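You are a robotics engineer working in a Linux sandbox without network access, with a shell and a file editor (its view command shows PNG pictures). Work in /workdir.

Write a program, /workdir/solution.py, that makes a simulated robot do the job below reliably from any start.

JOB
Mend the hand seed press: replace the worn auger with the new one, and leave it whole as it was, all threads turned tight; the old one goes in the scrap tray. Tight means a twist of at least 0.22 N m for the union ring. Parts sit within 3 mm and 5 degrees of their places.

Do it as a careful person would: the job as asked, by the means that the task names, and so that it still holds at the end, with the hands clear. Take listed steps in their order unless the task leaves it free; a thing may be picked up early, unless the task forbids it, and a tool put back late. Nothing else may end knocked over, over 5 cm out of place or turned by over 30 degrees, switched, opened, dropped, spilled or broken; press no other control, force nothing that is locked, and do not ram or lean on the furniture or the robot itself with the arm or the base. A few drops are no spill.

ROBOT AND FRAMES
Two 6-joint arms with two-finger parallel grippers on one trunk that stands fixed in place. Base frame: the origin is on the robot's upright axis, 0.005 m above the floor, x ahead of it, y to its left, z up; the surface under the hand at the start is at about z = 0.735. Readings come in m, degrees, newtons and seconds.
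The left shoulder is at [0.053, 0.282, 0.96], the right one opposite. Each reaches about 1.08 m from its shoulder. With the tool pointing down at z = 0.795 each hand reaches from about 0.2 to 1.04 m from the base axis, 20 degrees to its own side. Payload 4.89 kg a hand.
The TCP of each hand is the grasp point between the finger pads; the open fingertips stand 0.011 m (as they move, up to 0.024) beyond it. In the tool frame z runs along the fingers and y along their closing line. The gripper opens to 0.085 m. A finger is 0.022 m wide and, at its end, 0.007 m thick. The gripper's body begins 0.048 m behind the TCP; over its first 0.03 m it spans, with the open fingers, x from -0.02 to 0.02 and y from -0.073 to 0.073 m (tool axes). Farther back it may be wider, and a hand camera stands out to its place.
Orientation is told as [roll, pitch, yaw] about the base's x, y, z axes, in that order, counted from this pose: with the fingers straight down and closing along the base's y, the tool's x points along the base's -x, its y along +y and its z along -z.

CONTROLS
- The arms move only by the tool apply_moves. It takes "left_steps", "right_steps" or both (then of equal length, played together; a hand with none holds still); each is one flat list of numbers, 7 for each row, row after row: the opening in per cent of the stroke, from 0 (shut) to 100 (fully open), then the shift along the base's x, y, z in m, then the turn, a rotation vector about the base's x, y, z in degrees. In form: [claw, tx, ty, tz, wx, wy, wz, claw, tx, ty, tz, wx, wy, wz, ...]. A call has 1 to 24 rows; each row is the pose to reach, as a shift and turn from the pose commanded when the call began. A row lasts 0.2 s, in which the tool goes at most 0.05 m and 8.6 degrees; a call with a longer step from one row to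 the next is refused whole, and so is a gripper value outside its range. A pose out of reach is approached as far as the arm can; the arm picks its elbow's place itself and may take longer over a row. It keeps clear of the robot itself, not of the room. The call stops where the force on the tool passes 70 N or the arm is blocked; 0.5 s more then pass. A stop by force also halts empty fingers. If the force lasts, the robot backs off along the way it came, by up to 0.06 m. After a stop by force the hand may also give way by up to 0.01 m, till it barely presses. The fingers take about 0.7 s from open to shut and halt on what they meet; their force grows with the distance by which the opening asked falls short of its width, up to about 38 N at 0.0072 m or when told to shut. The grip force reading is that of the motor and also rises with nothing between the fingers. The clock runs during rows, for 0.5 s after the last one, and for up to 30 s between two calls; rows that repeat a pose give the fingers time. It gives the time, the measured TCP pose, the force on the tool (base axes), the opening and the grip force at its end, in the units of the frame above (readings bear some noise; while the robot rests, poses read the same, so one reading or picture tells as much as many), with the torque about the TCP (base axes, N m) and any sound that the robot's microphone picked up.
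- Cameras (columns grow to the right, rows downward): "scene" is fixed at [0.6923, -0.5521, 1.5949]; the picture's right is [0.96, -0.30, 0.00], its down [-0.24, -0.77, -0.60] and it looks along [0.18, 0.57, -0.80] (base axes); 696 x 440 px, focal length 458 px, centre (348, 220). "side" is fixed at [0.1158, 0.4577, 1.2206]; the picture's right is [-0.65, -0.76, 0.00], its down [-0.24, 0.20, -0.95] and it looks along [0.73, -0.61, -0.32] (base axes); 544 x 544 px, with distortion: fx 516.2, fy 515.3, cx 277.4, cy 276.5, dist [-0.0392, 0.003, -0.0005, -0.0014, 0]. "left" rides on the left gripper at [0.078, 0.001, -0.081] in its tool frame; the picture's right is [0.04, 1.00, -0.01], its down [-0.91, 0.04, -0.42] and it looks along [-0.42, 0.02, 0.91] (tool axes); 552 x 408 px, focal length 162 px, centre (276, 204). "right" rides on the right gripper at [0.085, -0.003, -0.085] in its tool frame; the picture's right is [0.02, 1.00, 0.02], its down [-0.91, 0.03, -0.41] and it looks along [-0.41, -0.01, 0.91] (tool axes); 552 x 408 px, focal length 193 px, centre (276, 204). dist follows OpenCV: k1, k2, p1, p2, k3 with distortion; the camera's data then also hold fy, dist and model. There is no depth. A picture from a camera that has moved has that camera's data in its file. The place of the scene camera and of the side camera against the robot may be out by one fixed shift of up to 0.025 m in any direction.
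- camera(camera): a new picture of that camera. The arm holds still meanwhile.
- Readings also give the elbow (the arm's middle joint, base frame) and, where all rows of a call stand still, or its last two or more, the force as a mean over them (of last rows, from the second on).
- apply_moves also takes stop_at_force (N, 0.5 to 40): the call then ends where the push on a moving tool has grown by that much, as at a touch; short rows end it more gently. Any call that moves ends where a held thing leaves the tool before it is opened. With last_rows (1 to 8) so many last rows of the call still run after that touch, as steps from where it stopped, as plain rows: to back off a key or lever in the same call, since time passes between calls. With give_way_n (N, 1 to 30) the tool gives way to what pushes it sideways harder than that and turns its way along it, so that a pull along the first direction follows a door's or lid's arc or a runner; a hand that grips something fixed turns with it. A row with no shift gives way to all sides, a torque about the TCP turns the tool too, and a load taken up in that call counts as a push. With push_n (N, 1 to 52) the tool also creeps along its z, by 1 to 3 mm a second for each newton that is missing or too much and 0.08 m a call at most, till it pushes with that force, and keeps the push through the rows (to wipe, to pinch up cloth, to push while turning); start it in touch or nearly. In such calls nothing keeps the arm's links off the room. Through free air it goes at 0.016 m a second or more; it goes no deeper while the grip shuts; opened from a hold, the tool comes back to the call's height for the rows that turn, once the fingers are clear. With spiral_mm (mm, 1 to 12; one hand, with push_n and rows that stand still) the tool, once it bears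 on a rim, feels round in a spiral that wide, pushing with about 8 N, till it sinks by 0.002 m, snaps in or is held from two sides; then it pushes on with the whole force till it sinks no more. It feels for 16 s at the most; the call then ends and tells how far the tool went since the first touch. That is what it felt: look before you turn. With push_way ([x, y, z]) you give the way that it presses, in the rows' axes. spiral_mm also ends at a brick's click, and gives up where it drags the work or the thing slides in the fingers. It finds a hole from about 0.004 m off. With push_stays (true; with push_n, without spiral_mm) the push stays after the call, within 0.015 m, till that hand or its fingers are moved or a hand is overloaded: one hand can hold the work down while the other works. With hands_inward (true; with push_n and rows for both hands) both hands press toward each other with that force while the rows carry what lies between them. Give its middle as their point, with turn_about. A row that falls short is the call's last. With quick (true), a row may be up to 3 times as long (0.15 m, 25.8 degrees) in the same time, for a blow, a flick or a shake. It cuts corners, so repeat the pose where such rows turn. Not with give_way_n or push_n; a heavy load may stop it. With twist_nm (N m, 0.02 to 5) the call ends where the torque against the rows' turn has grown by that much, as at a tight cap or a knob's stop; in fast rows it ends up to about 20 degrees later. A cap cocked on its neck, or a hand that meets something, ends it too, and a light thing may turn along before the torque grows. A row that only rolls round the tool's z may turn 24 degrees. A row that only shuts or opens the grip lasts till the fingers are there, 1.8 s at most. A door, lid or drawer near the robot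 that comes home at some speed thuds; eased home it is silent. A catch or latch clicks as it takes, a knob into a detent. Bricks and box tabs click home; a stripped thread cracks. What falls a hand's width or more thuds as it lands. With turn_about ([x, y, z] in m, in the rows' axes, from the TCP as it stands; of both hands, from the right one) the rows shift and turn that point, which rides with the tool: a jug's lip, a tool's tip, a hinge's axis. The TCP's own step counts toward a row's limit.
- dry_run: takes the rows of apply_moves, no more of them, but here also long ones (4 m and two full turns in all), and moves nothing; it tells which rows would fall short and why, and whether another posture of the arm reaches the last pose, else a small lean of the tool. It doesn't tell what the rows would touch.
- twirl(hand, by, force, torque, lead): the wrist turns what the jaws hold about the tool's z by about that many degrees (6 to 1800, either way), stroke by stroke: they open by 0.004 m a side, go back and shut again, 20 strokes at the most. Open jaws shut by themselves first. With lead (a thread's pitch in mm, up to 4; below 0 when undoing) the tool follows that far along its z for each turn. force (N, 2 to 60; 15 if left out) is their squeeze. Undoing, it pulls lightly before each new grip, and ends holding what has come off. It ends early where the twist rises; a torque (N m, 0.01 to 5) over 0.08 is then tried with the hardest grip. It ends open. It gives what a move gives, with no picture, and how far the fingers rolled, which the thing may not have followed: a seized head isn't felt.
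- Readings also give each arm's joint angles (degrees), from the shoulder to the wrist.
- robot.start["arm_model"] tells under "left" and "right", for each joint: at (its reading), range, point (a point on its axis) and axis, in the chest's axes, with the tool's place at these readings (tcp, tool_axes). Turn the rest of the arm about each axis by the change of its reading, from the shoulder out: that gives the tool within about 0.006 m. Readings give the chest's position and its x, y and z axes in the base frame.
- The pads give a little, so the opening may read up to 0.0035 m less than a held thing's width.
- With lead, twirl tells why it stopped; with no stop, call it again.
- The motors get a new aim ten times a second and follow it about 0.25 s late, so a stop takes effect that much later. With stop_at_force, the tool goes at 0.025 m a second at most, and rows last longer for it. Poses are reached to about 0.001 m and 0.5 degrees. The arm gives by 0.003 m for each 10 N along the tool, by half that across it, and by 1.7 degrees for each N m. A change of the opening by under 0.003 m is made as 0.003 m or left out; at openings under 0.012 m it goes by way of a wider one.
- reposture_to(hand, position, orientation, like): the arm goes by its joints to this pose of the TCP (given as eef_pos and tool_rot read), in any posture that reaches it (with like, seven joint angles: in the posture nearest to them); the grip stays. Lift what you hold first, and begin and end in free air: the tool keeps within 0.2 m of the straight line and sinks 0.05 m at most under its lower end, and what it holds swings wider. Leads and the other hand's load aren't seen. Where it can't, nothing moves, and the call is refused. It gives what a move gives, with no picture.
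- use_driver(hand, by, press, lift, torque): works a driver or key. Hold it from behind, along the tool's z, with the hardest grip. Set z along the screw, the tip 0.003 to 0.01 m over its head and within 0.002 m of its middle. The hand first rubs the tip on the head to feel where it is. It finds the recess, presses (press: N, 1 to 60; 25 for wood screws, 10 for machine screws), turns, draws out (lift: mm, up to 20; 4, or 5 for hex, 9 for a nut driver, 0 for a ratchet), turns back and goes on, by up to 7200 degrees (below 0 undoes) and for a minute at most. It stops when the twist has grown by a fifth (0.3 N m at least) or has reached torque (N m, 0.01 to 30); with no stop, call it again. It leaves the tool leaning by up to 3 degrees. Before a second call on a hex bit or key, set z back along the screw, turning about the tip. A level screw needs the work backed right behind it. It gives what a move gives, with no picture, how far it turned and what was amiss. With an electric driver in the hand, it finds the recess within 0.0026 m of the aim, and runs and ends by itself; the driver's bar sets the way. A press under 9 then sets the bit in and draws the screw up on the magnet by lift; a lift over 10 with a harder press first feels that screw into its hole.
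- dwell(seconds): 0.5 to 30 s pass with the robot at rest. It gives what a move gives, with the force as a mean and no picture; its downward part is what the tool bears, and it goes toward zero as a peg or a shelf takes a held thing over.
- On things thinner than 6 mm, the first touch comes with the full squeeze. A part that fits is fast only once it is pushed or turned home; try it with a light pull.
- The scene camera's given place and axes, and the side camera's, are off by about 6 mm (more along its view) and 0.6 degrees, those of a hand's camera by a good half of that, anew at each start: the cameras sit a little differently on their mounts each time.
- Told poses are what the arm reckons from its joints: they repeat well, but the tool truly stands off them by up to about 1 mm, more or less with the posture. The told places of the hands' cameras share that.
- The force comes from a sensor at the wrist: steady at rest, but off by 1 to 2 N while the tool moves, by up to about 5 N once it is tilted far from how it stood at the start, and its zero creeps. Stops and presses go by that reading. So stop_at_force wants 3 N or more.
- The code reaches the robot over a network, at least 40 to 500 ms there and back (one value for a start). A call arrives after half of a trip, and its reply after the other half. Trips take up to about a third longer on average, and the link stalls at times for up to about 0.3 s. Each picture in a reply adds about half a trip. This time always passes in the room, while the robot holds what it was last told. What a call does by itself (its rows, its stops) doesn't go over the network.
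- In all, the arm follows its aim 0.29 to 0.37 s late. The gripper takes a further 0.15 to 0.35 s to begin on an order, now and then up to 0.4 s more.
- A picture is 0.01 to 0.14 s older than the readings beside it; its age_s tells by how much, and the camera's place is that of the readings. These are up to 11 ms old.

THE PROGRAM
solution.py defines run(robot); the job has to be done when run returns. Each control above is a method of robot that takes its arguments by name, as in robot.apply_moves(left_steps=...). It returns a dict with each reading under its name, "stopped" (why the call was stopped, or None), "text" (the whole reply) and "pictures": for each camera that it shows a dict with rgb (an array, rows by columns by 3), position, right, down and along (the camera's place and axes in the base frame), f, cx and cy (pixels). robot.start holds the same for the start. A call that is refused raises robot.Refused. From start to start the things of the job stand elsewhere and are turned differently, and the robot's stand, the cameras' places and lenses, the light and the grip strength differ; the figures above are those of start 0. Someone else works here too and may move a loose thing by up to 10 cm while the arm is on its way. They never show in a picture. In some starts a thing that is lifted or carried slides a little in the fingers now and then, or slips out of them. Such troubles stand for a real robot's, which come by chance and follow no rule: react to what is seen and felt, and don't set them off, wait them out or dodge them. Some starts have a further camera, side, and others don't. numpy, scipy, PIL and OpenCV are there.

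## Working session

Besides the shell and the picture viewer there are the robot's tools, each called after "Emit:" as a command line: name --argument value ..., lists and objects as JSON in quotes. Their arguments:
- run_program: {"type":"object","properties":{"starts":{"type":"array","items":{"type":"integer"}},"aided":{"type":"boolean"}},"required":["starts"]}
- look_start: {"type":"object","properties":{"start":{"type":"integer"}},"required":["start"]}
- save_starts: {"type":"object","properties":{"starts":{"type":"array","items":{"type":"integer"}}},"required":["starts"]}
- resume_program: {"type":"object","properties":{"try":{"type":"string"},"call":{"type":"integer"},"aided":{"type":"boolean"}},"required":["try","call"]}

Start 0 reads:
time: 0.0
left_eef_pos: [0.495, 0.2629, 1.1359]
left_tool_rot: [0.0, 0.0, 0.0]
left_ft_force: [0.1, 0.1, -0.1]
left_wrist_torque: [-0.01, 0.02, 0.0]
left_finger_gap: 0.0851
left_finger_force: 0.0
left_joint angles: [3.0, -6.7, 0.0, 97.3, 90.6, 90.0, 3.0]
left_elbow: [0.01, 0.416, 1.382]
right_eef_pos: [0.6462, -0.2877, 1.1091]
right_tool_rot: [-0.1, 0.0, 0.2]
right_ft_force: [0.4, 0.1, 0.0]
right_wrist_torque: [-0.02, 0.05, 0.0]
right_finger_gap: 0.0851
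right_finger_force: 0.1
right_joint angles: [-0.1, 12.9, 0.0, 80.5, 93.3, 90.1, -0.3]
right_elbow: [0.1551, -0.4131, 1.374]
chest position: [-0.0, -0.0, 0.9601]
chest axes: [[1.0, -0.0001, 0.0], [0.0001, 1.0, 0.0], [0.0, 0.0, 1.0]]
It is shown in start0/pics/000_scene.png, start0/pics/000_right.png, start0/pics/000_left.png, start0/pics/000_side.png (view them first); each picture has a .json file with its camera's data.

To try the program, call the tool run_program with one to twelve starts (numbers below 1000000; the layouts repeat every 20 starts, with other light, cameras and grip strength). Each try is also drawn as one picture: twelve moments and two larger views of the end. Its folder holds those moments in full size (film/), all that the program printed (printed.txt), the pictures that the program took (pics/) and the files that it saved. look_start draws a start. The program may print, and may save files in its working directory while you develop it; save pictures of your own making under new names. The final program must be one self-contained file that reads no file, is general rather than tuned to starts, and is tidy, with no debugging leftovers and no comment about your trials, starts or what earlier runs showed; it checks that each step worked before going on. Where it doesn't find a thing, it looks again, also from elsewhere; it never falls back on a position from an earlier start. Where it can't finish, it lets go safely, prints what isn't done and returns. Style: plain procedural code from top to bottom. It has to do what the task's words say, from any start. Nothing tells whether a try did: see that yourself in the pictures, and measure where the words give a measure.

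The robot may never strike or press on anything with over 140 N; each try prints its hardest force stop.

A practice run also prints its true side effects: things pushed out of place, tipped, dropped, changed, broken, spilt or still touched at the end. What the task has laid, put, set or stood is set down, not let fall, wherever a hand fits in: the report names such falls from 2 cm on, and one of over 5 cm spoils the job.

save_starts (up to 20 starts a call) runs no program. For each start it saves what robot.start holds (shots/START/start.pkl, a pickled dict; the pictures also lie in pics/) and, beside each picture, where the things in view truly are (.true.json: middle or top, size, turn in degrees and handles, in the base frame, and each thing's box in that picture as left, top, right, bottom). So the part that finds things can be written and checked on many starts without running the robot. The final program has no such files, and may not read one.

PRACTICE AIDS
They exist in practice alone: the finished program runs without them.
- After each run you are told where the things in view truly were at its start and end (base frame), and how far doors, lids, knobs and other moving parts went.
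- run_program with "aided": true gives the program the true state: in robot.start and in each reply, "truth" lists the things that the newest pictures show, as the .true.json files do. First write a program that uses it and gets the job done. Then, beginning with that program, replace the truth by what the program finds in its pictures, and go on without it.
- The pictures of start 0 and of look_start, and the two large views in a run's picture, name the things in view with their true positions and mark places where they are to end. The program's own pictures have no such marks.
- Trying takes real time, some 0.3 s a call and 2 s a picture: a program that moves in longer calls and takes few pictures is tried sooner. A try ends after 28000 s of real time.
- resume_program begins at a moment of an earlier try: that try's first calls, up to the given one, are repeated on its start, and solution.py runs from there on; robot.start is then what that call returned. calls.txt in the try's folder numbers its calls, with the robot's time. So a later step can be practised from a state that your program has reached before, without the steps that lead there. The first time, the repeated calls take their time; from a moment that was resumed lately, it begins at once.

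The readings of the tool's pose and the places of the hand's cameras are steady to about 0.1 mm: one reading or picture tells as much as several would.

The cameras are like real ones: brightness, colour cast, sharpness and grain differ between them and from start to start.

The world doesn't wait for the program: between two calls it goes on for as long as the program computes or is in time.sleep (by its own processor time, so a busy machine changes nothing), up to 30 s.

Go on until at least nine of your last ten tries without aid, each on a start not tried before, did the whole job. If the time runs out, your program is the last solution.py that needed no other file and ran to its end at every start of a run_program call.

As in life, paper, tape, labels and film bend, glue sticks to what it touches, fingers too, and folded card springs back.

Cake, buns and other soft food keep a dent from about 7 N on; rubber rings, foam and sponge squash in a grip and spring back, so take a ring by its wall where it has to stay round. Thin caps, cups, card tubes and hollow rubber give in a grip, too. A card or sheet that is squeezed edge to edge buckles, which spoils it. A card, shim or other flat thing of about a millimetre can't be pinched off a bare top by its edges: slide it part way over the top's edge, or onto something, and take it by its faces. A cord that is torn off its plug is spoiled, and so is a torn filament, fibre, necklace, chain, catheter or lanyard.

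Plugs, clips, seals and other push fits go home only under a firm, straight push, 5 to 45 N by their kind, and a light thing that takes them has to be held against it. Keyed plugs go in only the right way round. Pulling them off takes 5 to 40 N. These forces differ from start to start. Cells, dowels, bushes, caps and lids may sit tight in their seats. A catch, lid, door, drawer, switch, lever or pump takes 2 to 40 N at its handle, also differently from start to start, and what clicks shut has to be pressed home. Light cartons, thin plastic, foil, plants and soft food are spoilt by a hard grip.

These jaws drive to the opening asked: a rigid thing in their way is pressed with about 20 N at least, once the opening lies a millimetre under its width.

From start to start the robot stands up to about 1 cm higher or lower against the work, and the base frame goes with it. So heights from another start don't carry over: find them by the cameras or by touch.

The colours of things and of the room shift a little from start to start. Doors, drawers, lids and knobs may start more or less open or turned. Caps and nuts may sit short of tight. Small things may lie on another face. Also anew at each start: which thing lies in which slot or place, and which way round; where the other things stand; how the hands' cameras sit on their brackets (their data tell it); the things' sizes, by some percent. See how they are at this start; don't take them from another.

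```bash
cd /workdir && ls -laR . | head -50 && for f in start0/pics/*.json; do echo $f; cat $f; echo; done; nproc; free -g
```

```text
.:
total 16
drwxr-xr-x  4 agent agent 4096 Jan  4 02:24 .
drwxr-xr-x 22 root  root  4096 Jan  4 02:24 ..
drwxr-xr-x  2 agent agent 4096 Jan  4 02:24 pics
drwxr-xr-x  3 agent agent 4096 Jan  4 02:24 start0

./pics:
total 8
drwxr-xr-x 2 agent agent 4096 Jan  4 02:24 .
drwxr-xr-x 4 agent agent 4096 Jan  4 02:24 ..

./start0:
total 12
drwxr-xr-x 3 agent agent 4096 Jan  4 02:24 .
drwxr-xr-x 4 agent agent 4096 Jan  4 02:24 ..
drwxr-xr-x 2 agent agent 4096 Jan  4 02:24 pics

./start0/pics:
total 1748
drwxr-xr-x 2 agent agent   4096 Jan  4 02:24 .
drwxr-xr-x 3 agent agent   4096 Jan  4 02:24 ..
-rw-r--r-- 1 agent agent    196 Jan  1  1970 000_left.json
-rw-r--r-- 1 agent agent 351834 Jan  1  1970 000_left.png
-rw-r--r-- 1 agent agent    201 Jan  1  1970 000_right.json
-rw-r--r-- 1 agent agent 340333 Jan  1  1970 000_right.png
-rw-r--r-- 1 agent agent    199 Jan  1  1970 000_scene.json
-rw-r--r-- 1 agent agent 546176 Jan  1  1970 000_scene.png
-rw-r--r-- 1 agent agent    276 Jan  1  1970 000_side.json
-rw-r--r-- 1 agent agent 518355 Jan  1  1970 000_side.png
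start0/pics/000_left.json
{"position": [0.4179, 0.2643, 1.2176], "right": [-0.0431, 0.999, 0.0048], "down": [0.9057, 0.037, 0.4223], "along": [0.4218, 0.0225, -0.9064], "f": 161.9, "cx": 276.0, "cy": 204.0, "age_s": 0.053}
start0/pics/000_right.json
{"position": [0.5613, -0.2912, 1.1939], "right": [-0.0273, 0.9993, -0.0262], "down": [0.9105, 0.0357, 0.4119], "along": [0.4126, -0.0126, -0.9109], "f": 193.3, "cx": 276.0, "cy": 204.0, "age_s": 0.032}
start0/pics/000_scene.json
{"position": [0.6923, -0.5521, 1.5949], "right": [0.9553, -0.2958, 0.0], "down": [-0.2372, -0.7662, -0.5972], "along": [0.1766, 0.5705, -0.8021], "f": 457.7, "cx": 348.0, "cy": 220.0, "age_s": 0.039}
start0/pics/000_side.json
{"position": [0.1158, 0.4577, 1.2206], "right": [-0.645, -0.7641, 0.0], "down": [-0.2407, 0.2032, -0.9491], "along": [0.7252, -0.6122, -0.315], "f": 516.2, "cx": 277.4, "cy": 276.5, "fy": 515.3, "dist": [-0.0392, 0.003, -0.0005, -0.0014, 0], "model": "radial", "age_s": 0.033}
2
               total        used        free      shared  buff/cache   available
Mem:               3           0           3           0           0           3
Swap:              0           0           0
```

View /workdir/start0/pics/000_scene.png

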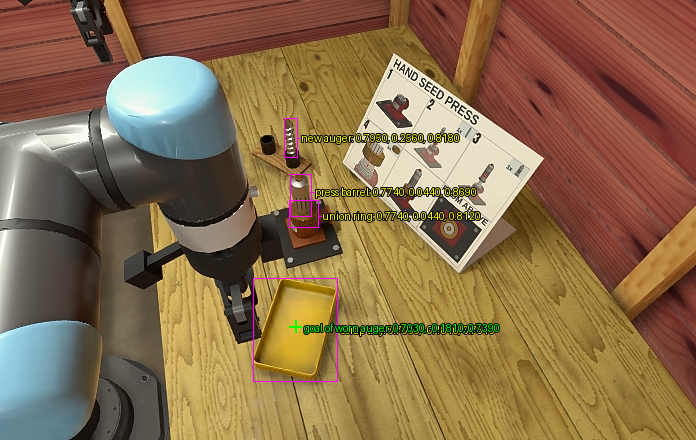

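View /workdir/start0/pics/000_right.png

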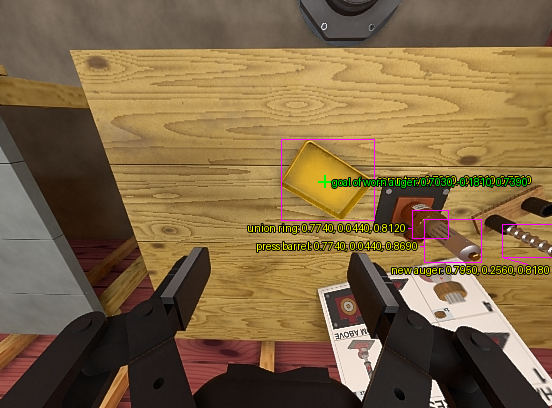

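View /workdir/start0/pics/000_left.png

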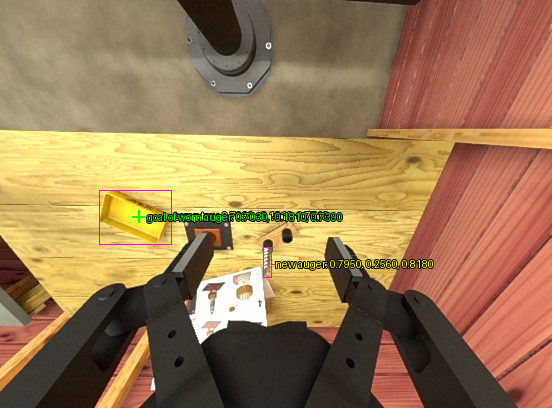

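View /workdir/start0/pics/000_side.png

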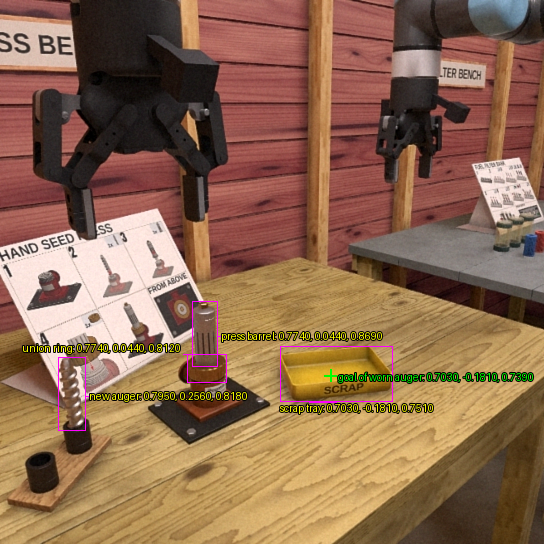

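Emit:
save_starts --starts '[0,1,2,3,4,5,6,7,8,9,10,11,12,13,14,15,16,17,18,19]'

```text
shots/0: start.pkl, pics/000_scene.true.json, pics/000_right.true.json, pics/000_left.true.json, pics/000_side.true.json
shots/1: start.pkl, pics/000_scene.true.json, pics/000_right.true.json, pics/000_left.true.json, pics/000_side.true.json
shots/2: start.pkl, pics/000_scene.true.json, pics/000_right.true.json, pics/000_left.true.json, pics/000_side.true.json
shots/3: start.pkl, pics/000_scene.true.json, pics/000_right.true.json, pics/000_left.true.json, pics/000_side.true.json
shots/4: start.pkl, pics/000_scene.true.json, pics/000_right.true.json, pics/000_left.true.json, pics/000_side.true.json
shots/5: start.pkl, pics/000_scene.true.json, pics/000_right.true.json, pics/000_left.true.json, pics/000_side.true.json
shots/6: start.pkl, pics/000_scene.true.json, pics/000_right.true.json, pics/000_left.true.json, pics/000_side.true.json
shots/7: start.pkl, pics/000_scene.true.json, pics/000_right.true.json, pics/000_left.true.json, pics/000_side.true.json
shots/8: start.pkl, pics/000_scene.true.json, pics/000_right.true.json, pics/000_left.true.json, pics/000_side.true.json
shots/9: start.pkl, pics/000_scene.true.json, pics/000_right.true.json, pics/000_left.true.json, pics/000_side.true.json
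shots/10: start.pkl, pics/000_scene.true.json, pics/000_right.true.json, pics/000_left.true.json, pics/000_side.true.json
shots/11: start.pkl, pics/000_scene.true.json, pics/000_right.true.json, pics/000_left.true.json, pics/000_side.true.json
shots/12: start.pkl, pics/000_scene.true.json, pics/000_right.true.json, pics/000_left.true.json, pics/000_side.true.json
shots/13: start.pkl, pics/000_scene.true.json, pics/000_right.true.json, pics/000_left.true.json, pics/000_side.true.json
shots/14: start.pkl, pics/000_scene.true.json, pics/000_right.true.json, pics/000_left.true.json, pics/000_side.true.json
shots/15: start.pkl, pics/000_scene.true.json, pics/000_right.true.json, pics/000_left.true.json, pics/000_side.true.json
shots/16: start.pkl, pics/000_scene.true.json, pics/000_right.true.json, pics/000_left.true.json, pics/000_side.true.json
shots/17: start.pkl, pics/000_scene.true.json, pics/000_right.true.json, pics/000_left.true.json, pics/000_side.true.json
shots/18: start.pkl, pics/000_scene.true.json, pics/000_right.true.json, pics/000_left.true.json, pics/000_side.true.json
shots/19: start.pkl, pics/000_scene.true.json, pics/000_right.true.json, pics/000_left.true.json, pics/000_side.true.json
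```

```bash
cd /workdir && ls shots/0 shots/0/pics; cat shots/0/pics/000_scene.true.json; echo; cat shots/0/pics/000_side.true.json; python3 -c "
import pickle
d=pickle.load(open('shots/0/start.pkl','rb'))
for k,v in d.items():
    if k=='pictures':
        for c,p in v.items(): print(c,{a:(b if a!='rgb' else b.shape) for a,b in p.items()})
    else: print(k,repr(v))
"; python3 -c "import cv2,scipy,numpy,sys;print(cv2.__version__,scipy.__version__,numpy.__version__,sys.version)"; pip list 2>/dev/null
```

```text
shots/0:
pics
start.pkl

shots/0/pics:
000_left.json
000_left.png
000_left.true.json
000_right.json
000_right.png
000_right.true.json
000_scene.json
000_scene.png
000_scene.true.json
000_side.json
000_side.png
000_side.true.json
{"time_s": 0.0, "things": [{"name": "new auger", "centre": [0.795, 0.256, 0.818], "size": [0.024, 0.024, 0.143], "yaw": -170.0, "tilt": 0, "foot_top_z": [0.747, 0.89], "box": [284, 118, 297, 157]}, {"name": "press barrel", "centre": [0.774, 0.044, 0.869], "size": [0.046, 0.046, 0.113], "yaw": -89.0, "tilt": 0, "foot_top_z": [0.812, 0.925], "box": [290, 174, 311, 216]}, {"name": "union ring", "centre": [0.774, 0.044, 0.812], "size": [0.061, 0.061, 0.023], "yaw": -89.0, "tilt": 0, "foot_top_z": [0.801, 0.823], "box": [289, 200, 318, 227]}, {"name": "scrap", "top": [0.703, -0.181, 0.739], "size": [0.176, 0.114], "yaw": -119.0}, {"name": "scrap tray", "centre": [0.703, -0.181, 0.751], "size": [0.182, 0.12, 0.033], "yaw": -119.0, "tilt": 0, "foot_top_z": [0.735, 0.768], "box": [253, 278, 337, 381]}]}
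{"time_s": 0.0, "things": [{"name": "new auger", "centre": [0.795, 0.256, 0.818], "size": [0.024, 0.024, 0.143], "yaw": -170.0, "tilt": 0, "foot_top_z": [0.747, 0.89], "box": [58, 357, 85, 430]}, {"name": "press barrel", "centre": [0.774, 0.044, 0.869], "size": [0.046, 0.046, 0.113], "yaw": -89.0, "tilt": 0, "foot_top_z": [0.812, 0.925], "box": [192, 301, 217, 366]}, {"name": "union ring", "centre": [0.774, 0.044, 0.812], "size": [0.061, 0.061, 0.023], "yaw": -89.0, "tilt": 0, "foot_top_z": [0.801, 0.823], "box": [187, 354, 226, 382]}, {"name": "scrap", "top": [0.703, -0.181, 0.739], "size": [0.176, 0.114], "yaw": -119.0}, {"name": "scrap tray", "centre": [0.703, -0.181, 0.751], "size": [0.182, 0.12, 0.033], "yaw": -119.0, "tilt": 0, "foot_top_z": [0.735, 0.768], "box": [280, 346, 392, 401]}]}stopped None
text 'time: 0.0\nleft_eef_pos: [0.495, 0.2629, 1.1359]\nleft_tool_rot: [0.0, 0.0, 0.0]\nleft_ft_force: [0.1, 0.1, -0.1]\nleft_wrist_torque: [-0.01, 0.02, 0.0]\nleft_finger_gap: 0.0851\nleft_finger_force: 0.0\nleft_joint angles: [3.0, -6.7, 0.0, 97.3, 90.6, 90.0, 3.0]\nleft_elbow: [0.01, 0.416, 1.382]\nright_eef_pos: [0.6462, -0.2877, 1.1091]\nright_tool_rot: [-0.1, 0.0, 0.2]\nright_ft_force: [0.4, 0.1, 0.0]\nright_wrist_torque: [-0.02, 0.05, 0.0]\nright_finger_gap: 0.0851\nright_finger_force: 0.1\nright_joint angles: [-0.1, 12.9, 0.0, 80.5, 93.3, 90.1, -0.3]\nright_elbow: [0.1551, -0.4131, 1.374]\nchest position: [-0.0, -0.0, 0.9601]\nchest axes: [[1.0, -0.0001, 0.0], [0.0001, 1.0, 0.0], [0.0, 0.0, 1.0]]'
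time 0.0
left_eef_pos [0.495, 0.2629, 1.1359]
left_tool_rot [0.0, 0.0, 0.0]
left_ft_force [0.1, 0.1, -0.1]
left_wrist_torque [-0.01, 0.02, 0.0]
left_finger_gap 0.0851
left_finger_force 0.0
left_joint angles [3.0, -6.7, 0.0, 97.3, 90.6, 90.0, 3.0]
left_elbow [0.01, 0.416, 1.382]
right_eef_pos [0.6462, -0.2877, 1.1091]
right_tool_rot [-0.1, 0.0, 0.2]
right_ft_force [0.4, 0.1, 0.0]
right_wrist_torque [-0.02, 0.05, 0.0]
right_finger_gap 0.0851
right_finger_force 0.1
right_joint angles [-0.1, 12.9, 0.0, 80.5, 93.3, 90.1, -0.3]
right_elbow [0.1551, -0.4131, 1.374]
chest position [-0.0, -0.0, 0.9601]
chest axes [[1.0, -0.0001, 0.0], [0.0001, 1.0, 0.0], [0.0, 0.0, 1.0]]
scene {'position': array([ 0.6923, -0.5521,  1.5949]), 'right': array([ 0.9553, -0.2958,  0.    ]), 'down': array([-0.2372, -0.7662, -0.5972]), 'along': array([ 0.1766,  0.5705, -0.8021]), 'f': 457.7, 'cx': 348.0, 'cy': 220.0, 'age_s': 0.039, 'rgb': (440, 696, 3)}
right {'position': array([ 0.5613, -0.2912,  1.1939]), 'right': array([-0.0273,  0.9993, -0.0262]), 'down': array([0.9105, 0.0357, 0.4119]), 'along': array([ 0.4126, -0.0126, -0.9109]), 'f': 193.3, 'cx': 276.0, 'cy': 204.0, 'age_s': 0.032, 'rgb': (408, 552, 3)}
left {'position': array([0.4179, 0.2643, 1.2176]), 'right': array([-0.0431,  0.999 ,  0.0048]), 'down': array([0.9057, 0.037 , 0.4223]), 'along': array([ 0.4218,  0.0225, -0.9064]), 'f': 161.9, 'cx': 276.0, 'cy': 204.0, 'age_s': 0.053, 'rgb': (408, 552, 3)}
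side {'position': array([0.1158, 0.4577, 1.2206]), 'right': array([-0.645 , -0.7641,  0.    ]), 'down': array([-0.2407,  0.2032, -0.9491]), 'along': array([ 0.7252, -0.6122, -0.315 ]), 'f': 516.2, 'cx': 277.4, 'cy': 276.5, 'fy': 515.3, 'dist': array([-0.0392,  0.003 , -0.0005, -0.0014,  0.    ]), 'model': 'radial', 'age_s': 0.033, 'rgb': (544, 544, 3)}
arm_model {'left': {'at': [2.99, -6.68, 0.01, 97.3, 90.64, 89.96, 3.0], 'range': [[-170.0, 170.0], [-95.0, 112.0], [0.0, 0.0], [2.0, 164.0], [-66.0, 273.0], [-170.0, 170.0], [-175.0, 175.0]], 'point': [[0.06, 0.42, 0.0], [0.0528, 0.2822, 0.0], [0.0528, 0.2822, 0.0], [0.0103, 0.4156, 0.4221], [0.4017, 0.3951, 0.4178], [0.3951, 0.2683, 0.4178], [0.495, 0.263, 0.3179]], 'axis': [[0.0, 0.0, -1.0], [0.0522, 0.9986, 0.0], [0.0, 0.0, 0.0], [0.0522, 0.9986, 0.0], [-0.0522, -0.9986, 0.0], [0.9986, -0.0522, 0.0002], [-0.0002, 0.0007, 1.0]], 'slides': [False, False, False, False, False, False, False], 'tcp': [0.495, 0.2629, 0.1758], 'tool_axes': [[-1.0, -0.0002, -0.0002], [-0.0002, 1.0, -0.0007], [0.0002, -0.0007, -1.0]]}, 'right': {'at': [-0.13, 12.87, 0.0, 80.5, 93.34, 90.05, -0.31], 'range': [[-170.0, 170.0], [-95.0, 112.0], [0.0, 0.0], [2.0, 164.0], [-66.0, 273.0], [-170.0, 170.0], [-175.0, 175.0]], 'point': [[0.06, -0.42, 0.0], [0.0603, -0.282, 0.0], [0.0603, -0.282, 0.0], [0.1547, -0.4132, 0.4143], [0.546, -0.4141, 0.3913], [0.5463, -0.2871, 0.3913], [0.6462, -0.2875, 0.2912]], 'axis': [[0.0, 0.0, 1.0], [0.0023, 1.0, 0.0], [0.0, 0.0, 0.0], [0.0023, 1.0, 0.0], [-0.0023, -1.0, 0.0], [-1.0, 0.0023, 0.0005], [-0.0005, -0.0009, -1.0]], 'slides': [False, False, False, False, False, False, False], 'tcp': [0.6462, -0.2876, 0.1492], 'tool_axes': [[-1.0, -0.003, 0.0005], [-0.003, 1.0, -0.0009], [-0.0005, -0.0009, -1.0]]}}
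4.12.0 1.16.1 2.3.5 3.13.15 (main, Aug  5 2026, 12:25:43) [GCC 15.3.0]
```

```bash
cd /workdir && mkdir -p dev && cat > dev/summ.py <<'E'
import pickle,json,glob,sys
for s in range(20):
    d=pickle.load(open(f'shots/{s}/start.pkl','rb'))
    T={}
    for f in glob.glob(f'shots/{s}/pics/*.true.json'):
        for t in json.load(open(f))['things']: T[t['name']]=t
    print('==',s,d['left_eef_pos'],d['left_tool_rot'],d['right_eef_pos'],d['right_tool_rot'],{c:(p['f'],p['rgb'].shape[:2],'dist' in p) for c,p in d['pictures'].items()},d['pictures']['scene']['position'],d['pictures']['side']['position'], d['chest position'])
    for n,t in sorted(T.items()): print('   ',n,{k:v for k,v in t.items() if k not in('name','box')})
E
python3 dev/summ.py
python3 -c "
from PIL import Image
for c in ['scene','side']:
  for k in range(2):
    ims=[Image.open(f'shots/{s}/pics/000_{c}.png') for s in range(k*9,k*9+9)]
    w,h=ims[0].size
    M=Image.new('RGB',(w*3,h*3))
    for i,m in enumerate(ims): M.paste(m,(i%3*w,i//3*h))
    M.save(f'dev/m_{c}{k}.png')
"
```

```text
== 0 [0.495, 0.2629, 1.1359] [0.0, 0.0, 0.0] [0.6462, -0.2877, 1.1091] [-0.1, 0.0, 0.2] {'scene': (457.7, (440, 696), False), 'right': (193.3, (408, 552), False), 'left': (161.9, (408, 552), False), 'side': (516.2, (544, 544), True)} [ 0.6923 -0.5521  1.5949] [0.1158 0.4577 1.2206] [-0.0, -0.0, 0.9601]
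    new auger {'centre': [0.795, 0.256, 0.818], 'size': [0.024, 0.024, 0.143], 'yaw': -170.0, 'tilt': 0, 'foot_top_z': [0.747, 0.89]}
    press barrel {'centre': [0.774, 0.044, 0.869], 'size': [0.046, 0.046, 0.113], 'yaw': -89.0, 'tilt': 0, 'foot_top_z': [0.812, 0.925]}
    scrap {'top': [0.703, -0.181, 0.739], 'size': [0.176, 0.114], 'yaw': -119.0}
    scrap tray {'centre': [0.703, -0.181, 0.751], 'size': [0.182, 0.12, 0.033], 'yaw': -119.0, 'tilt': 0, 'foot_top_z': [0.735, 0.768]}
    union ring {'centre': [0.774, 0.044, 0.812], 'size': [0.061, 0.061, 0.023], 'yaw': -89.0, 'tilt': 0, 'foot_top_z': [0.801, 0.823]}
== 1 [0.5162, 0.2186, 1.1324] [0.0, 0.0, 0.0] [0.5216, -0.2055, 1.1239] [0.0, 0.0, 0.0] {'scene': (501.8, (440, 696), False), 'right': (176.0, (408, 552), False), 'left': (165.9, (408, 552), False), 'side': (617.3, (544, 544), True)} [ 0.3952 -0.6001  1.33  ] [0.2422 0.6156 1.0603] [-0.0001, -0.0001, 0.96]
    new auger {'centre': [0.792, 0.14, 0.82], 'size': [0.022, 0.022, 0.134], 'yaw': -179.0, 'tilt': 0, 'foot_top_z': [0.753, 0.887]}
    press barrel {'centre': [0.669, 0.072, 0.867], 'size': [0.043, 0.043, 0.106], 'yaw': -88.0, 'tilt': 0, 'foot_top_z': [0.815, 0.92]}
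    scrap {'top': [0.665, -0.125, 0.746], 'size': [0.197, 0.108], 'yaw': -63.0}
    scrap tray {'centre': [0.665, -0.125, 0.76], 'size': [0.203, 0.114, 0.035], 'yaw': -63.0, 'tilt': 0, 'foot_top_z': [0.742, 0.777]}
    union ring {'centre': [0.669, 0.072, 0.814], 'size': [0.057, 0.057, 0.021], 'yaw': -88.0, 'tilt': 0, 'foot_top_z': [0.804, 0.825]}
== 2 [0.4604, 0.1127, 1.1961] [0.0, -0.1, 0.1] [0.4788, -0.2915, 1.1402] [0.1, -0.1, 0.1] {'scene': (604.4, (440, 696), False), 'right': (187.3, (408, 552), False), 'left': (169.5, (408, 552), False), 'side': (607.8, (544, 544), True)} [0.5853 0.4788 1.5531] [ 0.024  -0.6149  1.1163] [-0.0001, 0.0001, 0.9602]
    new auger {'centre': [0.666, 0.093, 0.814], 'size': [0.023, 0.023, 0.136], 'yaw': 7.0, 'tilt': 0, 'foot_top_z': [0.745, 0.882]}
    press barrel {'centre': [0.77, -0.031, 0.862], 'size': [0.044, 0.044, 0.108], 'yaw': -90.0, 'tilt': 0, 'foot_top_z': [0.808, 0.915]}
    scrap {'top': [0.732, -0.277, 0.738], 'size': [0.191, 0.119], 'yaw': -72.0}
    union ring {'centre': [0.77, -0.031, 0.808], 'size': [0.058, 0.058, 0.022], 'yaw': -90.0, 'tilt': 0, 'foot_top_z': [0.797, 0.818]}
== 3 [0.5204, 0.2104, 1.2027] [0.0, -0.1, 0.1] [0.5203, -0.3387, 1.2002] [0.0, 0.0, 0.0] {'scene': (604.4, (440, 696), False), 'right': (156.7, (408, 552), False), 'left': (174.5, (408, 552), False), 'side': (627.7, (544, 544), True)} [ 0.4974 -1.0936  1.6466] [0.3398 0.5981 1.2771] [0.0002, 0.0, 0.9601]
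    new auger {'centre': [0.829, 0.149, 0.827], 'size': [0.023, 0.023, 0.14], 'yaw': 118.0, 'tilt': 0, 'foot_top_z': [0.757, 0.896]}
    press barrel {'centre': [0.744, -0.066, 0.876], 'size': [0.045, 0.045, 0.11], 'yaw': -94.0, 'tilt': 0, 'foot_top_z': [0.821, 0.931]}
    scrap {'top': [0.71, -0.315, 0.749], 'size': [0.175, 0.122], 'yaw': -102.0}
    union ring {'centre': [0.744, -0.066, 0.821], 'size': [0.06, 0.06, 0.022], 'yaw': -94.0, 'tilt': 0, 'foot_top_z': [0.81, 0.832]}
== 4 [0.5036, 0.2467, 1.0863] [0.0, 0.0, 0.0] [0.5412, -0.1478, 1.1212] [0.0, -0.1, 0.0] {'scene': (604.4, (440, 696), False), 'right': (198.5, (408, 552), False), 'left': (195.7, (408, 552), False), 'side': (670.3, (544, 544), True)} [0.449  0.591  1.4768] [ 0.183  -0.6678  1.095 ] [-0.0001, 0.0, 0.9599]
    auger holder {'centre': [0.71, 0.211, 0.76], 'size': [0.14, 0.06, 0.046], 'yaw': -54.0, 'tilt': 0, 'foot_top_z': [0.736, 0.783]}
    new auger {'centre': [0.732, 0.18, 0.814], 'size': [0.022, 0.022, 0.133], 'yaw': 171.0, 'tilt': 0, 'foot_top_z': [0.748, 0.881]}
    press barrel {'centre': [0.755, 0.045, 0.861], 'size': [0.043, 0.043, 0.105], 'yaw': -89.0, 'tilt': 0, 'foot_top_z': [0.809, 0.914]}
    scrap {'top': [0.659, -0.179, 0.74], 'size': [0.185, 0.108], 'yaw': -124.0}
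    scrap tray {'centre': [0.659, -0.179, 0.753], 'size': [0.191, 0.114, 0.033], 'yaw': -124.0, 'tilt': 0, 'foot_top_z': [0.736, 0.769]}
    union ring {'centre': [0.755, 0.045, 0.808], 'size': [0.057, 0.057, 0.021], 'yaw': -89.0, 'tilt': 0, 'foot_top_z': [0.798, 0.819]}
== 5 [0.5178, 0.2152, 1.1235] [0.0, 0.0, -0.1] [0.4853, -0.2797, 1.1307] [0.1, 0.0, -0.1] {'scene': (463.2, (440, 696), False), 'right': (193.5, (408, 552), False), 'left': (169.0, (408, 552), False), 'side': (727.5, (544, 544), True)} [ 0.5684 -0.5707  1.6223] [-0.0974  0.671   1.3663] [-0.0001, -0.0001, 0.9601]
    auger holder {'centre': [0.753, 0.178, 0.771], 'size': [0.144, 0.062, 0.047], 'yaw': -117.0, 'tilt': 0, 'foot_top_z': [0.747, 0.794]}
    new auger {'centre': [0.733, 0.172, 0.826], 'size': [0.023, 0.023, 0.137], 'yaw': 38.0, 'tilt': 0, 'foot_top_z': [0.757, 0.894]}
    press barrel {'centre': [0.75, -0.039, 0.875], 'size': [0.044, 0.044, 0.108], 'yaw': -94.0, 'tilt': 0, 'foot_top_z': [0.821, 0.929]}
    scrap {'top': [0.66, -0.269, 0.751], 'size': [0.178, 0.107], 'yaw': -146.0}
    scrap tray {'centre': [0.66, -0.269, 0.764], 'size': [0.184, 0.112, 0.034], 'yaw': -146.0, 'tilt': 0, 'foot_top_z': [0.747, 0.781]}
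    union ring {'centre': [0.75, -0.039, 0.821], 'size': [0.059, 0.059, 0.022], 'yaw': -94.0, 'tilt': 0, 'foot_top_z': [0.81, 0.832]}
== 6 [0.5425, 0.1416, 1.0953] [-0.2, 0.0, 0.0] [0.4758, -0.2965, 1.1703] [0.0, 0.0, 0.0] {'scene': (505.3, (440, 696), False), 'right': (175.3, (408, 552), False), 'left': (187.3, (408, 552), False), 'side': (749.6, (544, 544), True)} [ 0.6745 -0.7264  1.5196] [0.4816 0.6293 1.1001] [-0.0, -0.0002, 0.9601]
    new auger {'centre': [0.926, 0.003, 0.812], 'size': [0.02, 0.02, 0.123], 'yaw': 112.0, 'tilt': 0, 'foot_top_z': [0.75, 0.873]}
    press barrel {'centre': [0.793, -0.056, 0.856], 'size': [0.04, 0.04, 0.097], 'yaw': -95.0, 'tilt': 0, 'foot_top_z': [0.808, 0.905]}
    scrap {'top': [0.787, -0.275, 0.745], 'size': [0.184, 0.117], 'yaw': -87.0}
    union ring {'centre': [0.793, -0.056, 0.807], 'size': [0.053, 0.053, 0.019], 'yaw': -95.0, 'tilt': 0, 'foot_top_z': [0.798, 0.817]}
== 7 [0.5746, 0.3205, 1.1425] [0.0, 0.0, 0.0] [0.5416, -0.1445, 1.1315] [0.0, 0.0, 0.0] {'scene': (468.2, (440, 696), False), 'right': (195.2, (408, 552), False), 'left': (178.5, (408, 552), False), 'side': (734.8, (544, 544), True)} [ 0.5995 -0.427   1.5824] [ 0.6776 -1.0566  1.1914] [-0.0001, -0.0, 0.9602]
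    auger holder {'centre': [0.722, 0.181, 0.766], 'size': [0.136, 0.058, 0.045], 'yaw': -96.0, 'tilt': 0, 'foot_top_z': [0.744, 0.789]}
    new auger {'centre': [0.718, 0.144, 0.819], 'size': [0.021, 0.021, 0.129], 'yaw': 138.0, 'tilt': 0, 'foot_top_z': [0.755, 0.884]}
    press barrel {'centre': [0.83, 0.112, 0.865], 'size': [0.042, 0.042, 0.102], 'yaw': -85.0, 'tilt': 0, 'foot_top_z': [0.814, 0.916]}
    scrap {'top': [0.751, -0.108, 0.748], 'size': [0.177, 0.105], 'yaw': -113.0}
    scrap tray {'centre': [0.751, -0.108, 0.763], 'size': [0.183, 0.111, 0.038], 'yaw': -113.0, 'tilt': 0, 'foot_top_z': [0.744, 0.782]}
    union ring {'centre': [0.83, 0.112, 0.814], 'size': [0.055, 0.055, 0.02], 'yaw': -85.0, 'tilt': 0, 'foot_top_z': [0.804, 0.824]}
== 8 [0.5043, 0.2438, 1.1895] [0.0, 0.1, 0.0] [0.5143, -0.2225, 1.1595] [0.1, -0.1, 0.1] {'scene': (512.3, (440, 696), False), 'right': (172.5, (408, 552), False), 'left': (159.2, (408, 552), False), 'side': (612.6, (544, 544), True)} [ 0.5909 -0.5656  1.5781] [0.1961 0.5956 1.1017] [0.0002, -0.0001, 0.9599]
    new auger {'centre': [0.791, 0.159, 0.819], 'size': [0.021, 0.021, 0.125], 'yaw': -87.0, 'tilt': 0, 'foot_top_z': [0.757, 0.881]}
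    press barrel {'centre': [0.786, 0.027, 0.863], 'size': [0.04, 0.04, 0.098], 'yaw': -83.0, 'tilt': 0, 'foot_top_z': [0.814, 0.912]}
    scrap {'top': [0.825, -0.177, 0.75], 'size': [0.183, 0.118], 'yaw': -125.0}
    union ring {'centre': [0.786, 0.027, 0.814], 'size': [0.053, 0.053, 0.02], 'yaw': -83.0, 'tilt': 0, 'foot_top_z': [0.804, 0.823]}
== 9 [0.6102, 0.2287, 1.1003] [0.0, 0.0, 0.1] [0.5692, -0.2555, 1.1017] [0.1, 0.1, -0.2] {'scene': (604.4, (440, 696), False), 'right': (162.1, (408, 552), False), 'left': (160.1, (408, 552), False), 'side': (598.1, (544, 544), True)} [0.5125 0.624  1.3355] [ 0.3912 -0.7831  1.1124] [0.0001, -0.0001, 0.96]
    auger holder {'centre': [0.832, 0.217, 0.771], 'size': [0.144, 0.062, 0.047], 'yaw': -59.0, 'tilt': 0, 'foot_top_z': [0.747, 0.794]}
    new auger {'centre': [0.852, 0.184, 0.827], 'size': [0.023, 0.023, 0.136], 'yaw': 174.0, 'tilt': 0, 'foot_top_z': [0.758, 0.895]}
    press barrel {'centre': [0.802, -0.008, 0.875], 'size': [0.044, 0.044, 0.108], 'yaw': -97.0, 'tilt': 0, 'foot_top_z': [0.821, 0.929]}
    scrap {'top': [0.716, -0.23, 0.751], 'size': [0.174, 0.116], 'yaw': -85.0}
    scrap tray {'centre': [0.716, -0.23, 0.765], 'size': [0.18, 0.122, 0.035], 'yaw': -85.0, 'tilt': 0, 'foot_top_z': [0.747, 0.782]}
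    union ring {'centre': [0.802, -0.008, 0.821], 'size': [0.058, 0.058, 0.022], 'yaw': -97.0, 'tilt': 0, 'foot_top_z': [0.81, 0.831]}
== 10 [0.5314, 0.1785, 1.1255] [-0.1, 0.0, 0.0] [0.6288, -0.3195, 1.1029] [0.0, 0.0, 0.0] {'scene': (604.4, (440, 696), False), 'right': (174.1, (408, 552), False), 'left': (162.2, (408, 552), False), 'side': (608.7, (544, 544), True)} [0.5189 0.3723 1.5665] [ 0.3685 -0.7326  1.2552] [-0.0002, 0.0002, 0.96]
    new auger {'centre': [0.801, 0.142, 0.822], 'size': [0.022, 0.022, 0.134], 'yaw': -33.0, 'tilt': 0, 'foot_top_z': [0.755, 0.89]}
    press barrel {'centre': [0.805, -0.044, 0.87], 'size': [0.043, 0.043, 0.106], 'yaw': -95.0, 'tilt': 0, 'foot_top_z': [0.817, 0.923]}
    scrap {'top': [0.755, -0.256, 0.748], 'size': [0.172, 0.109], 'yaw': -79.0}
    scrap tray {'centre': [0.755, -0.256, 0.763], 'size': [0.178, 0.115, 0.037], 'yaw': -79.0, 'tilt': 0, 'foot_top_z': [0.744, 0.781]}
    union ring {'centre': [0.805, -0.044, 0.817], 'size': [0.058, 0.058, 0.021], 'yaw': -95.0, 'tilt': 0, 'foot_top_z': [0.806, 0.827]}
== 11 [0.5072, 0.3363, 1.1052] [0.0, 0.0, 0.0] [0.6578, -0.2198, 1.0468] [0.0, 0.0, 0.0] {'scene': (604.4, (440, 696), False), 'right': (185.3, (408, 552), False), 'left': (187.9, (408, 552), False), 'side': (495.2, (544, 544), True)} [0.6926 0.7821 1.8893] [0.7452 0.858  1.195 ] [0.0001, 0.0001, 0.9601]
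    new auger {'centre': [0.814, 0.251, 0.829], 'size': [0.023, 0.023, 0.136], 'yaw': 173.0, 'tilt': 0, 'foot_top_z': [0.761, 0.897]}
    press barrel {'centre': [0.8, 0.102, 0.877], 'size': [0.044, 0.044, 0.107], 'yaw': -90.0, 'tilt': 0, 'foot_top_z': [0.823, 0.93]}
    scrap {'top': [0.845, -0.088, 0.753], 'size': [0.181, 0.111], 'yaw': -76.0}
    scrap tray {'centre': [0.845, -0.088, 0.766], 'size': [0.187, 0.117, 0.033], 'yaw': -76.0, 'tilt': 0, 'foot_top_z': [0.749, 0.782]}
    union ring {'centre': [0.8, 0.102, 0.823], 'size': [0.058, 0.058, 0.021], 'yaw': -90.0, 'tilt': 0, 'foot_top_z': [0.812, 0.833]}
== 12 [0.6691, 0.3368, 1.0495] [0.0, 0.0, 0.0] [0.5504, -0.1076, 1.0925] [0.0, 0.0, 0.0] {'scene': (604.4, (440, 696), False), 'right': (176.5, (408, 552), False), 'left': (166.8, (408, 552), False), 'side': (476.7, (544, 544), True)} [ 0.4764 -0.7317  1.7101] [ 0.7103 -0.7008  1.1321] [-0.0001, -0.0001, 0.9601]
    auger holder {'centre': [0.792, 0.334, 0.761], 'size': [0.141, 0.06, 0.046], 'yaw': -85.0, 'tilt': 0, 'foot_top_z': [0.738, 0.784]}
    new auger {'centre': [0.795, 0.296, 0.816], 'size': [0.022, 0.022, 0.134], 'yaw': -75.0, 'tilt': 0, 'foot_top_z': [0.749, 0.883]}
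    press barrel {'centre': [0.813, 0.125, 0.863], 'size': [0.043, 0.043, 0.106], 'yaw': -86.0, 'tilt': 0, 'foot_top_z': [0.811, 0.916]}
    scrap {'top': [0.715, -0.129, 0.742], 'size': [0.192, 0.11], 'yaw': -80.0}
    scrap tray {'centre': [0.715, -0.129, 0.755], 'size': [0.198, 0.116, 0.035], 'yaw': -80.0, 'tilt': 0, 'foot_top_z': [0.738, 0.773]}
    union ring {'centre': [0.813, 0.125, 0.81], 'size': [0.057, 0.057, 0.021], 'yaw': -86.0, 'tilt': 0, 'foot_top_z': [0.8, 0.821]}
== 13 [0.6516, 0.2737, 1.0961] [0.0, 0.0, 0.1] [0.6516, -0.2249, 1.043] [0.0, 0.0, 0.0] {'scene': (604.4, (440, 696), False), 'right': (160.9, (408, 552), False), 'left': (165.7, (408, 552), False), 'side': (749.6, (544, 544), True)} [0.2527 0.3392 1.5178] [ 0.2149 -1.0334  1.1092] [0.0, -0.0001, 0.9601]
    auger holder {'centre': [0.748, 0.21, 0.766], 'size': [0.139, 0.06, 0.046], 'yaw': -72.0, 'tilt': 0, 'foot_top_z': [0.743, 0.788]}
    new auger {'centre': [0.76, 0.174, 0.82], 'size': [0.022, 0.022, 0.132], 'yaw': 29.0, 'tilt': 0, 'foot_top_z': [0.754, 0.886]}
    press barrel {'centre': [0.705, -0.002, 0.866], 'size': [0.043, 0.043, 0.104], 'yaw': -95.0, 'tilt': 0, 'foot_top_z': [0.814, 0.918]}
    press leaflet {'centre': [0.947, -0.061, 0.872], 'size': [0.41, 0.188, 0.259], 'yaw': -83.0, 'tilt': 0, 'foot_top_z': [0.743, 1.001]}
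    scrap {'top': [0.619, -0.191, 0.746], 'size': [0.185, 0.113], 'yaw': -89.0}
    scrap tray {'centre': [0.619, -0.191, 0.759], 'size': [0.191, 0.119, 0.032], 'yaw': -89.0, 'tilt': 0, 'foot_top_z': [0.743, 0.775]}
    union ring {'centre': [0.705, -0.002, 0.814], 'size': [0.057, 0.057, 0.021], 'yaw': -95.0, 'tilt': 0, 'foot_top_z': [0.803, 0.824]}
== 14 [0.5334, 0.3488, 1.051] [0.0, 0.0, 0.0] [0.5409, -0.1458, 1.1163] [0.0, 0.0, 0.0] {'scene': (604.4, (440, 696), False), 'right': (183.2, (408, 552), False), 'left': (176.3, (408, 552), False), 'side': (511.7, (544, 544), True)} [0.1273 0.9137 2.07  ] [0.2403 0.6579 1.1174] [0.0, -0.0002, 0.9601]
    auger holder {'centre': [0.751, 0.369, 0.757], 'size': [0.131, 0.056, 0.043], 'yaw': -70.0, 'tilt': 0, 'foot_top_z': [0.735, 0.778]}
    new auger {'centre': [0.763, 0.336, 0.808], 'size': [0.021, 0.021, 0.125], 'yaw': 3.0, 'tilt': 0, 'foot_top_z': [0.746, 0.87]}
    press barrel {'centre': [0.804, 0.154, 0.852], 'size': [0.04, 0.04, 0.098], 'yaw': -87.0, 'tilt': 0, 'foot_top_z': [0.803, 0.901]}
    scrap {'top': [0.883, -0.08, 0.74], 'size': [0.179, 0.11], 'yaw': -127.0}
    union ring {'centre': [0.804, 0.154, 0.803], 'size': [0.053, 0.053, 0.02], 'yaw': -87.0, 'tilt': 0, 'foot_top_z': [0.793, 0.812]}
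== 15 [0.5507, 0.4133, 1.0302] [0.0, 0.0, 0.0] [0.557, -0.0637, 1.0647] [0.1, 0.0, -0.1] {'scene': (506.3, (440, 696), False), 'right': (172.7, (408, 552), False), 'left': (161.1, (408, 552), False), 'side': (727.5, (544, 544), True)} [ 0.5497 -0.5166  1.3479] [ 0.3661 -1.3349  1.24  ] [-0.0001, -0.0, 0.96]
    auger holder {'centre': [0.735, 0.38, 0.754], 'size': [0.131, 0.056, 0.043], 'yaw': -26.0, 'tilt': 0, 'foot_top_z': [0.732, 0.775]}
    new auger {'centre': [0.767, 0.364, 0.804], 'size': [0.021, 0.021, 0.124], 'yaw': 47.0, 'tilt': 0, 'foot_top_z': [0.742, 0.867]}
    press barrel {'centre': [0.659, 0.175, 0.848], 'size': [0.04, 0.04, 0.098], 'yaw': -83.0, 'tilt': 0, 'foot_top_z': [0.799, 0.897]}
    scrap {'top': [0.573, -0.001, 0.736], 'size': [0.175, 0.122], 'yaw': -79.0}
    scrap tray {'centre': [0.573, -0.001, 0.749], 'size': [0.18, 0.128, 0.034], 'yaw': -79.0, 'tilt': 0, 'foot_top_z': [0.732, 0.766]}
    union ring {'centre': [0.659, 0.175, 0.799], 'size': [0.053, 0.053, 0.02], 'yaw': -83.0, 'tilt': 0, 'foot_top_z': [0.789, 0.809]}
== 16 [0.6213, 0.3214, 1.1388] [0.0, 0.0, 0.0] [0.5878, -0.1906, 1.1185] [0.0, 0.0, 0.0] {'scene': (469.8, (440, 696), False), 'right': (183.3, (408, 552), False), 'left': (161.5, (408, 552), False), 'side': (666.7, (544, 544), True)} [ 0.6287 -0.4778  1.6034] [0.6045 0.7561 1.2285] [0.0001, 0.0001, 0.96]
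    new auger {'centre': [0.954, 0.105, 0.822], 'size': [0.023, 0.023, 0.141], 'yaw': 148.0, 'tilt': 0, 'foot_top_z': [0.752, 0.893]}
    press barrel {'centre': [0.832, 0.027, 0.872], 'size': [0.045, 0.045, 0.111], 'yaw': -90.0, 'tilt': 0, 'foot_top_z': [0.816, 0.927]}
    scrap {'top': [0.772, -0.216, 0.744], 'size': [0.174, 0.12], 'yaw': -53.0}
    scrap tray {'centre': [0.772, -0.216, 0.758], 'size': [0.179, 0.126, 0.034], 'yaw': -53.0, 'tilt': 0, 'foot_top_z': [0.74, 0.775]}
    union ring {'centre': [0.832, 0.027, 0.816], 'size': [0.06, 0.06, 0.022], 'yaw': -90.0, 'tilt': 0, 'foot_top_z': [0.805, 0.827]}
== 17 [0.4527, 0.1423, 1.2073] [0.0, 0.1, 0.1] [0.4747, -0.2981, 1.1327] [0.0, -0.1, 0.0] {'scene': (593.4, (440, 696), False), 'right': (186.4, (408, 552), False), 'left': (179.5, (408, 552), False), 'side': (742.1, (544, 544), True)} [0.4091 0.5464 1.3989] [ 0.14   -1.1341  1.3482] [0.0001, -0.0001, 0.9601]
    new auger {'centre': [0.718, 0.139, 0.817], 'size': [0.024, 0.024, 0.143], 'yaw': 158.0, 'tilt': 0, 'foot_top_z': [0.745, 0.888]}
    press barrel {'centre': [0.689, -0.034, 0.867], 'size': [0.046, 0.046, 0.113], 'yaw': -88.0, 'tilt': 0, 'foot_top_z': [0.811, 0.923]}
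    scrap {'top': [0.647, -0.32, 0.738], 'size': [0.187, 0.116], 'yaw': -84.0}
    scrap tray {'centre': [0.647, -0.32, 0.752], 'size': [0.194, 0.122, 0.037], 'yaw': -84.0, 'tilt': 0, 'foot_top_z': [0.733, 0.771]}
    union ring {'centre': [0.689, -0.034, 0.81], 'size': [0.061, 0.061, 0.023], 'yaw': -88.0, 'tilt': 0, 'foot_top_z': [0.799, 0.822]}
== 18 [0.5889, 0.3116, 1.0453] [0.0, 0.0, 0.0] [0.5521, -0.098, 1.1214] [0.1, 0.1, -0.2] {'scene': (428.3, (440, 696), False), 'right': (173.3, (408, 552), False), 'left': (173.8, (408, 552), False), 'side': (524.9, (544, 544), True)} [ 0.6496 -0.3925  1.5774] [0.1725 0.5405 1.2082] [0.0001, -0.0, 0.9598]
    auger holder {'centre': [0.81, 0.355, 0.764], 'size': [0.144, 0.062, 0.047], 'yaw': -44.0, 'tilt': 0, 'foot_top_z': [0.74, 0.788]}
    new auger {'centre': [0.81, 0.336, 0.819], 'size': [0.023, 0.023, 0.137], 'yaw': -99.0, 'tilt': 0, 'foot_top_z': [0.75, 0.888]}
    press barrel {'centre': [0.832, 0.14, 0.868], 'size': [0.044, 0.044, 0.108], 'yaw': -89.0, 'tilt': 0, 'foot_top_z': [0.814, 0.923]}
    scrap {'top': [0.721, -0.11, 0.744], 'size': [0.18, 0.114], 'yaw': -123.0}
    scrap tray {'centre': [0.721, -0.11, 0.757], 'size': [0.186, 0.12, 0.033], 'yaw': -123.0, 'tilt': 0, 'foot_top_z': [0.74, 0.774]}
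    union ring {'centre': [0.832, 0.14, 0.814], 'size': [0.059, 0.059, 0.022], 'yaw': -89.0, 'tilt': 0, 'foot_top_z': [0.803, 0.825]}
== 19 [0.5887, 0.2118, 1.1106] [0.0, 0.0, 0.0] [0.6455, -0.2592, 1.1061] [0.1, 0.0, 0.0] {'scene': (471.4, (440, 696), False), 'right': (178.6, (408, 552), False), 'left': (156.4, (408, 552), False), 'side': (571.9, (544, 544), True)} [1.0157 0.4483 1.4896] [ 0.1037 -0.6355  1.0613] [0.0002, 0.0001, 0.9601]
    auger holder {'centre': [0.596, 0.154, 0.766], 'size': [0.15, 0.064, 0.049], 'yaw': -72.0, 'tilt': 0, 'foot_top_z': [0.742, 0.791]}
    new auger {'centre': [0.609, 0.116, 0.825], 'size': [0.024, 0.024, 0.143], 'yaw': 39.0, 'tilt': 0, 'foot_top_z': [0.754, 0.896]}
    press barrel {'centre': [0.726, -0.008, 0.875], 'size': [0.046, 0.046, 0.113], 'yaw': -91.0, 'tilt': 0, 'foot_top_z': [0.819, 0.932]}
    scrap {'top': [0.62, -0.22, 0.745], 'size': [0.194, 0.106], 'yaw': -71.0}
    scrap tray {'centre': [0.62, -0.22, 0.758], 'size': [0.2, 0.111, 0.033], 'yaw': -71.0, 'tilt': 0, 'foot_top_z': [0.742, 0.774]}
    union ring {'centre': [0.726, -0.008, 0.819], 'size': [0.061, 0.061, 0.023], 'yaw': -91.0, 'tilt': 0, 'foot_top_z': [0.807, 0.83]}
```

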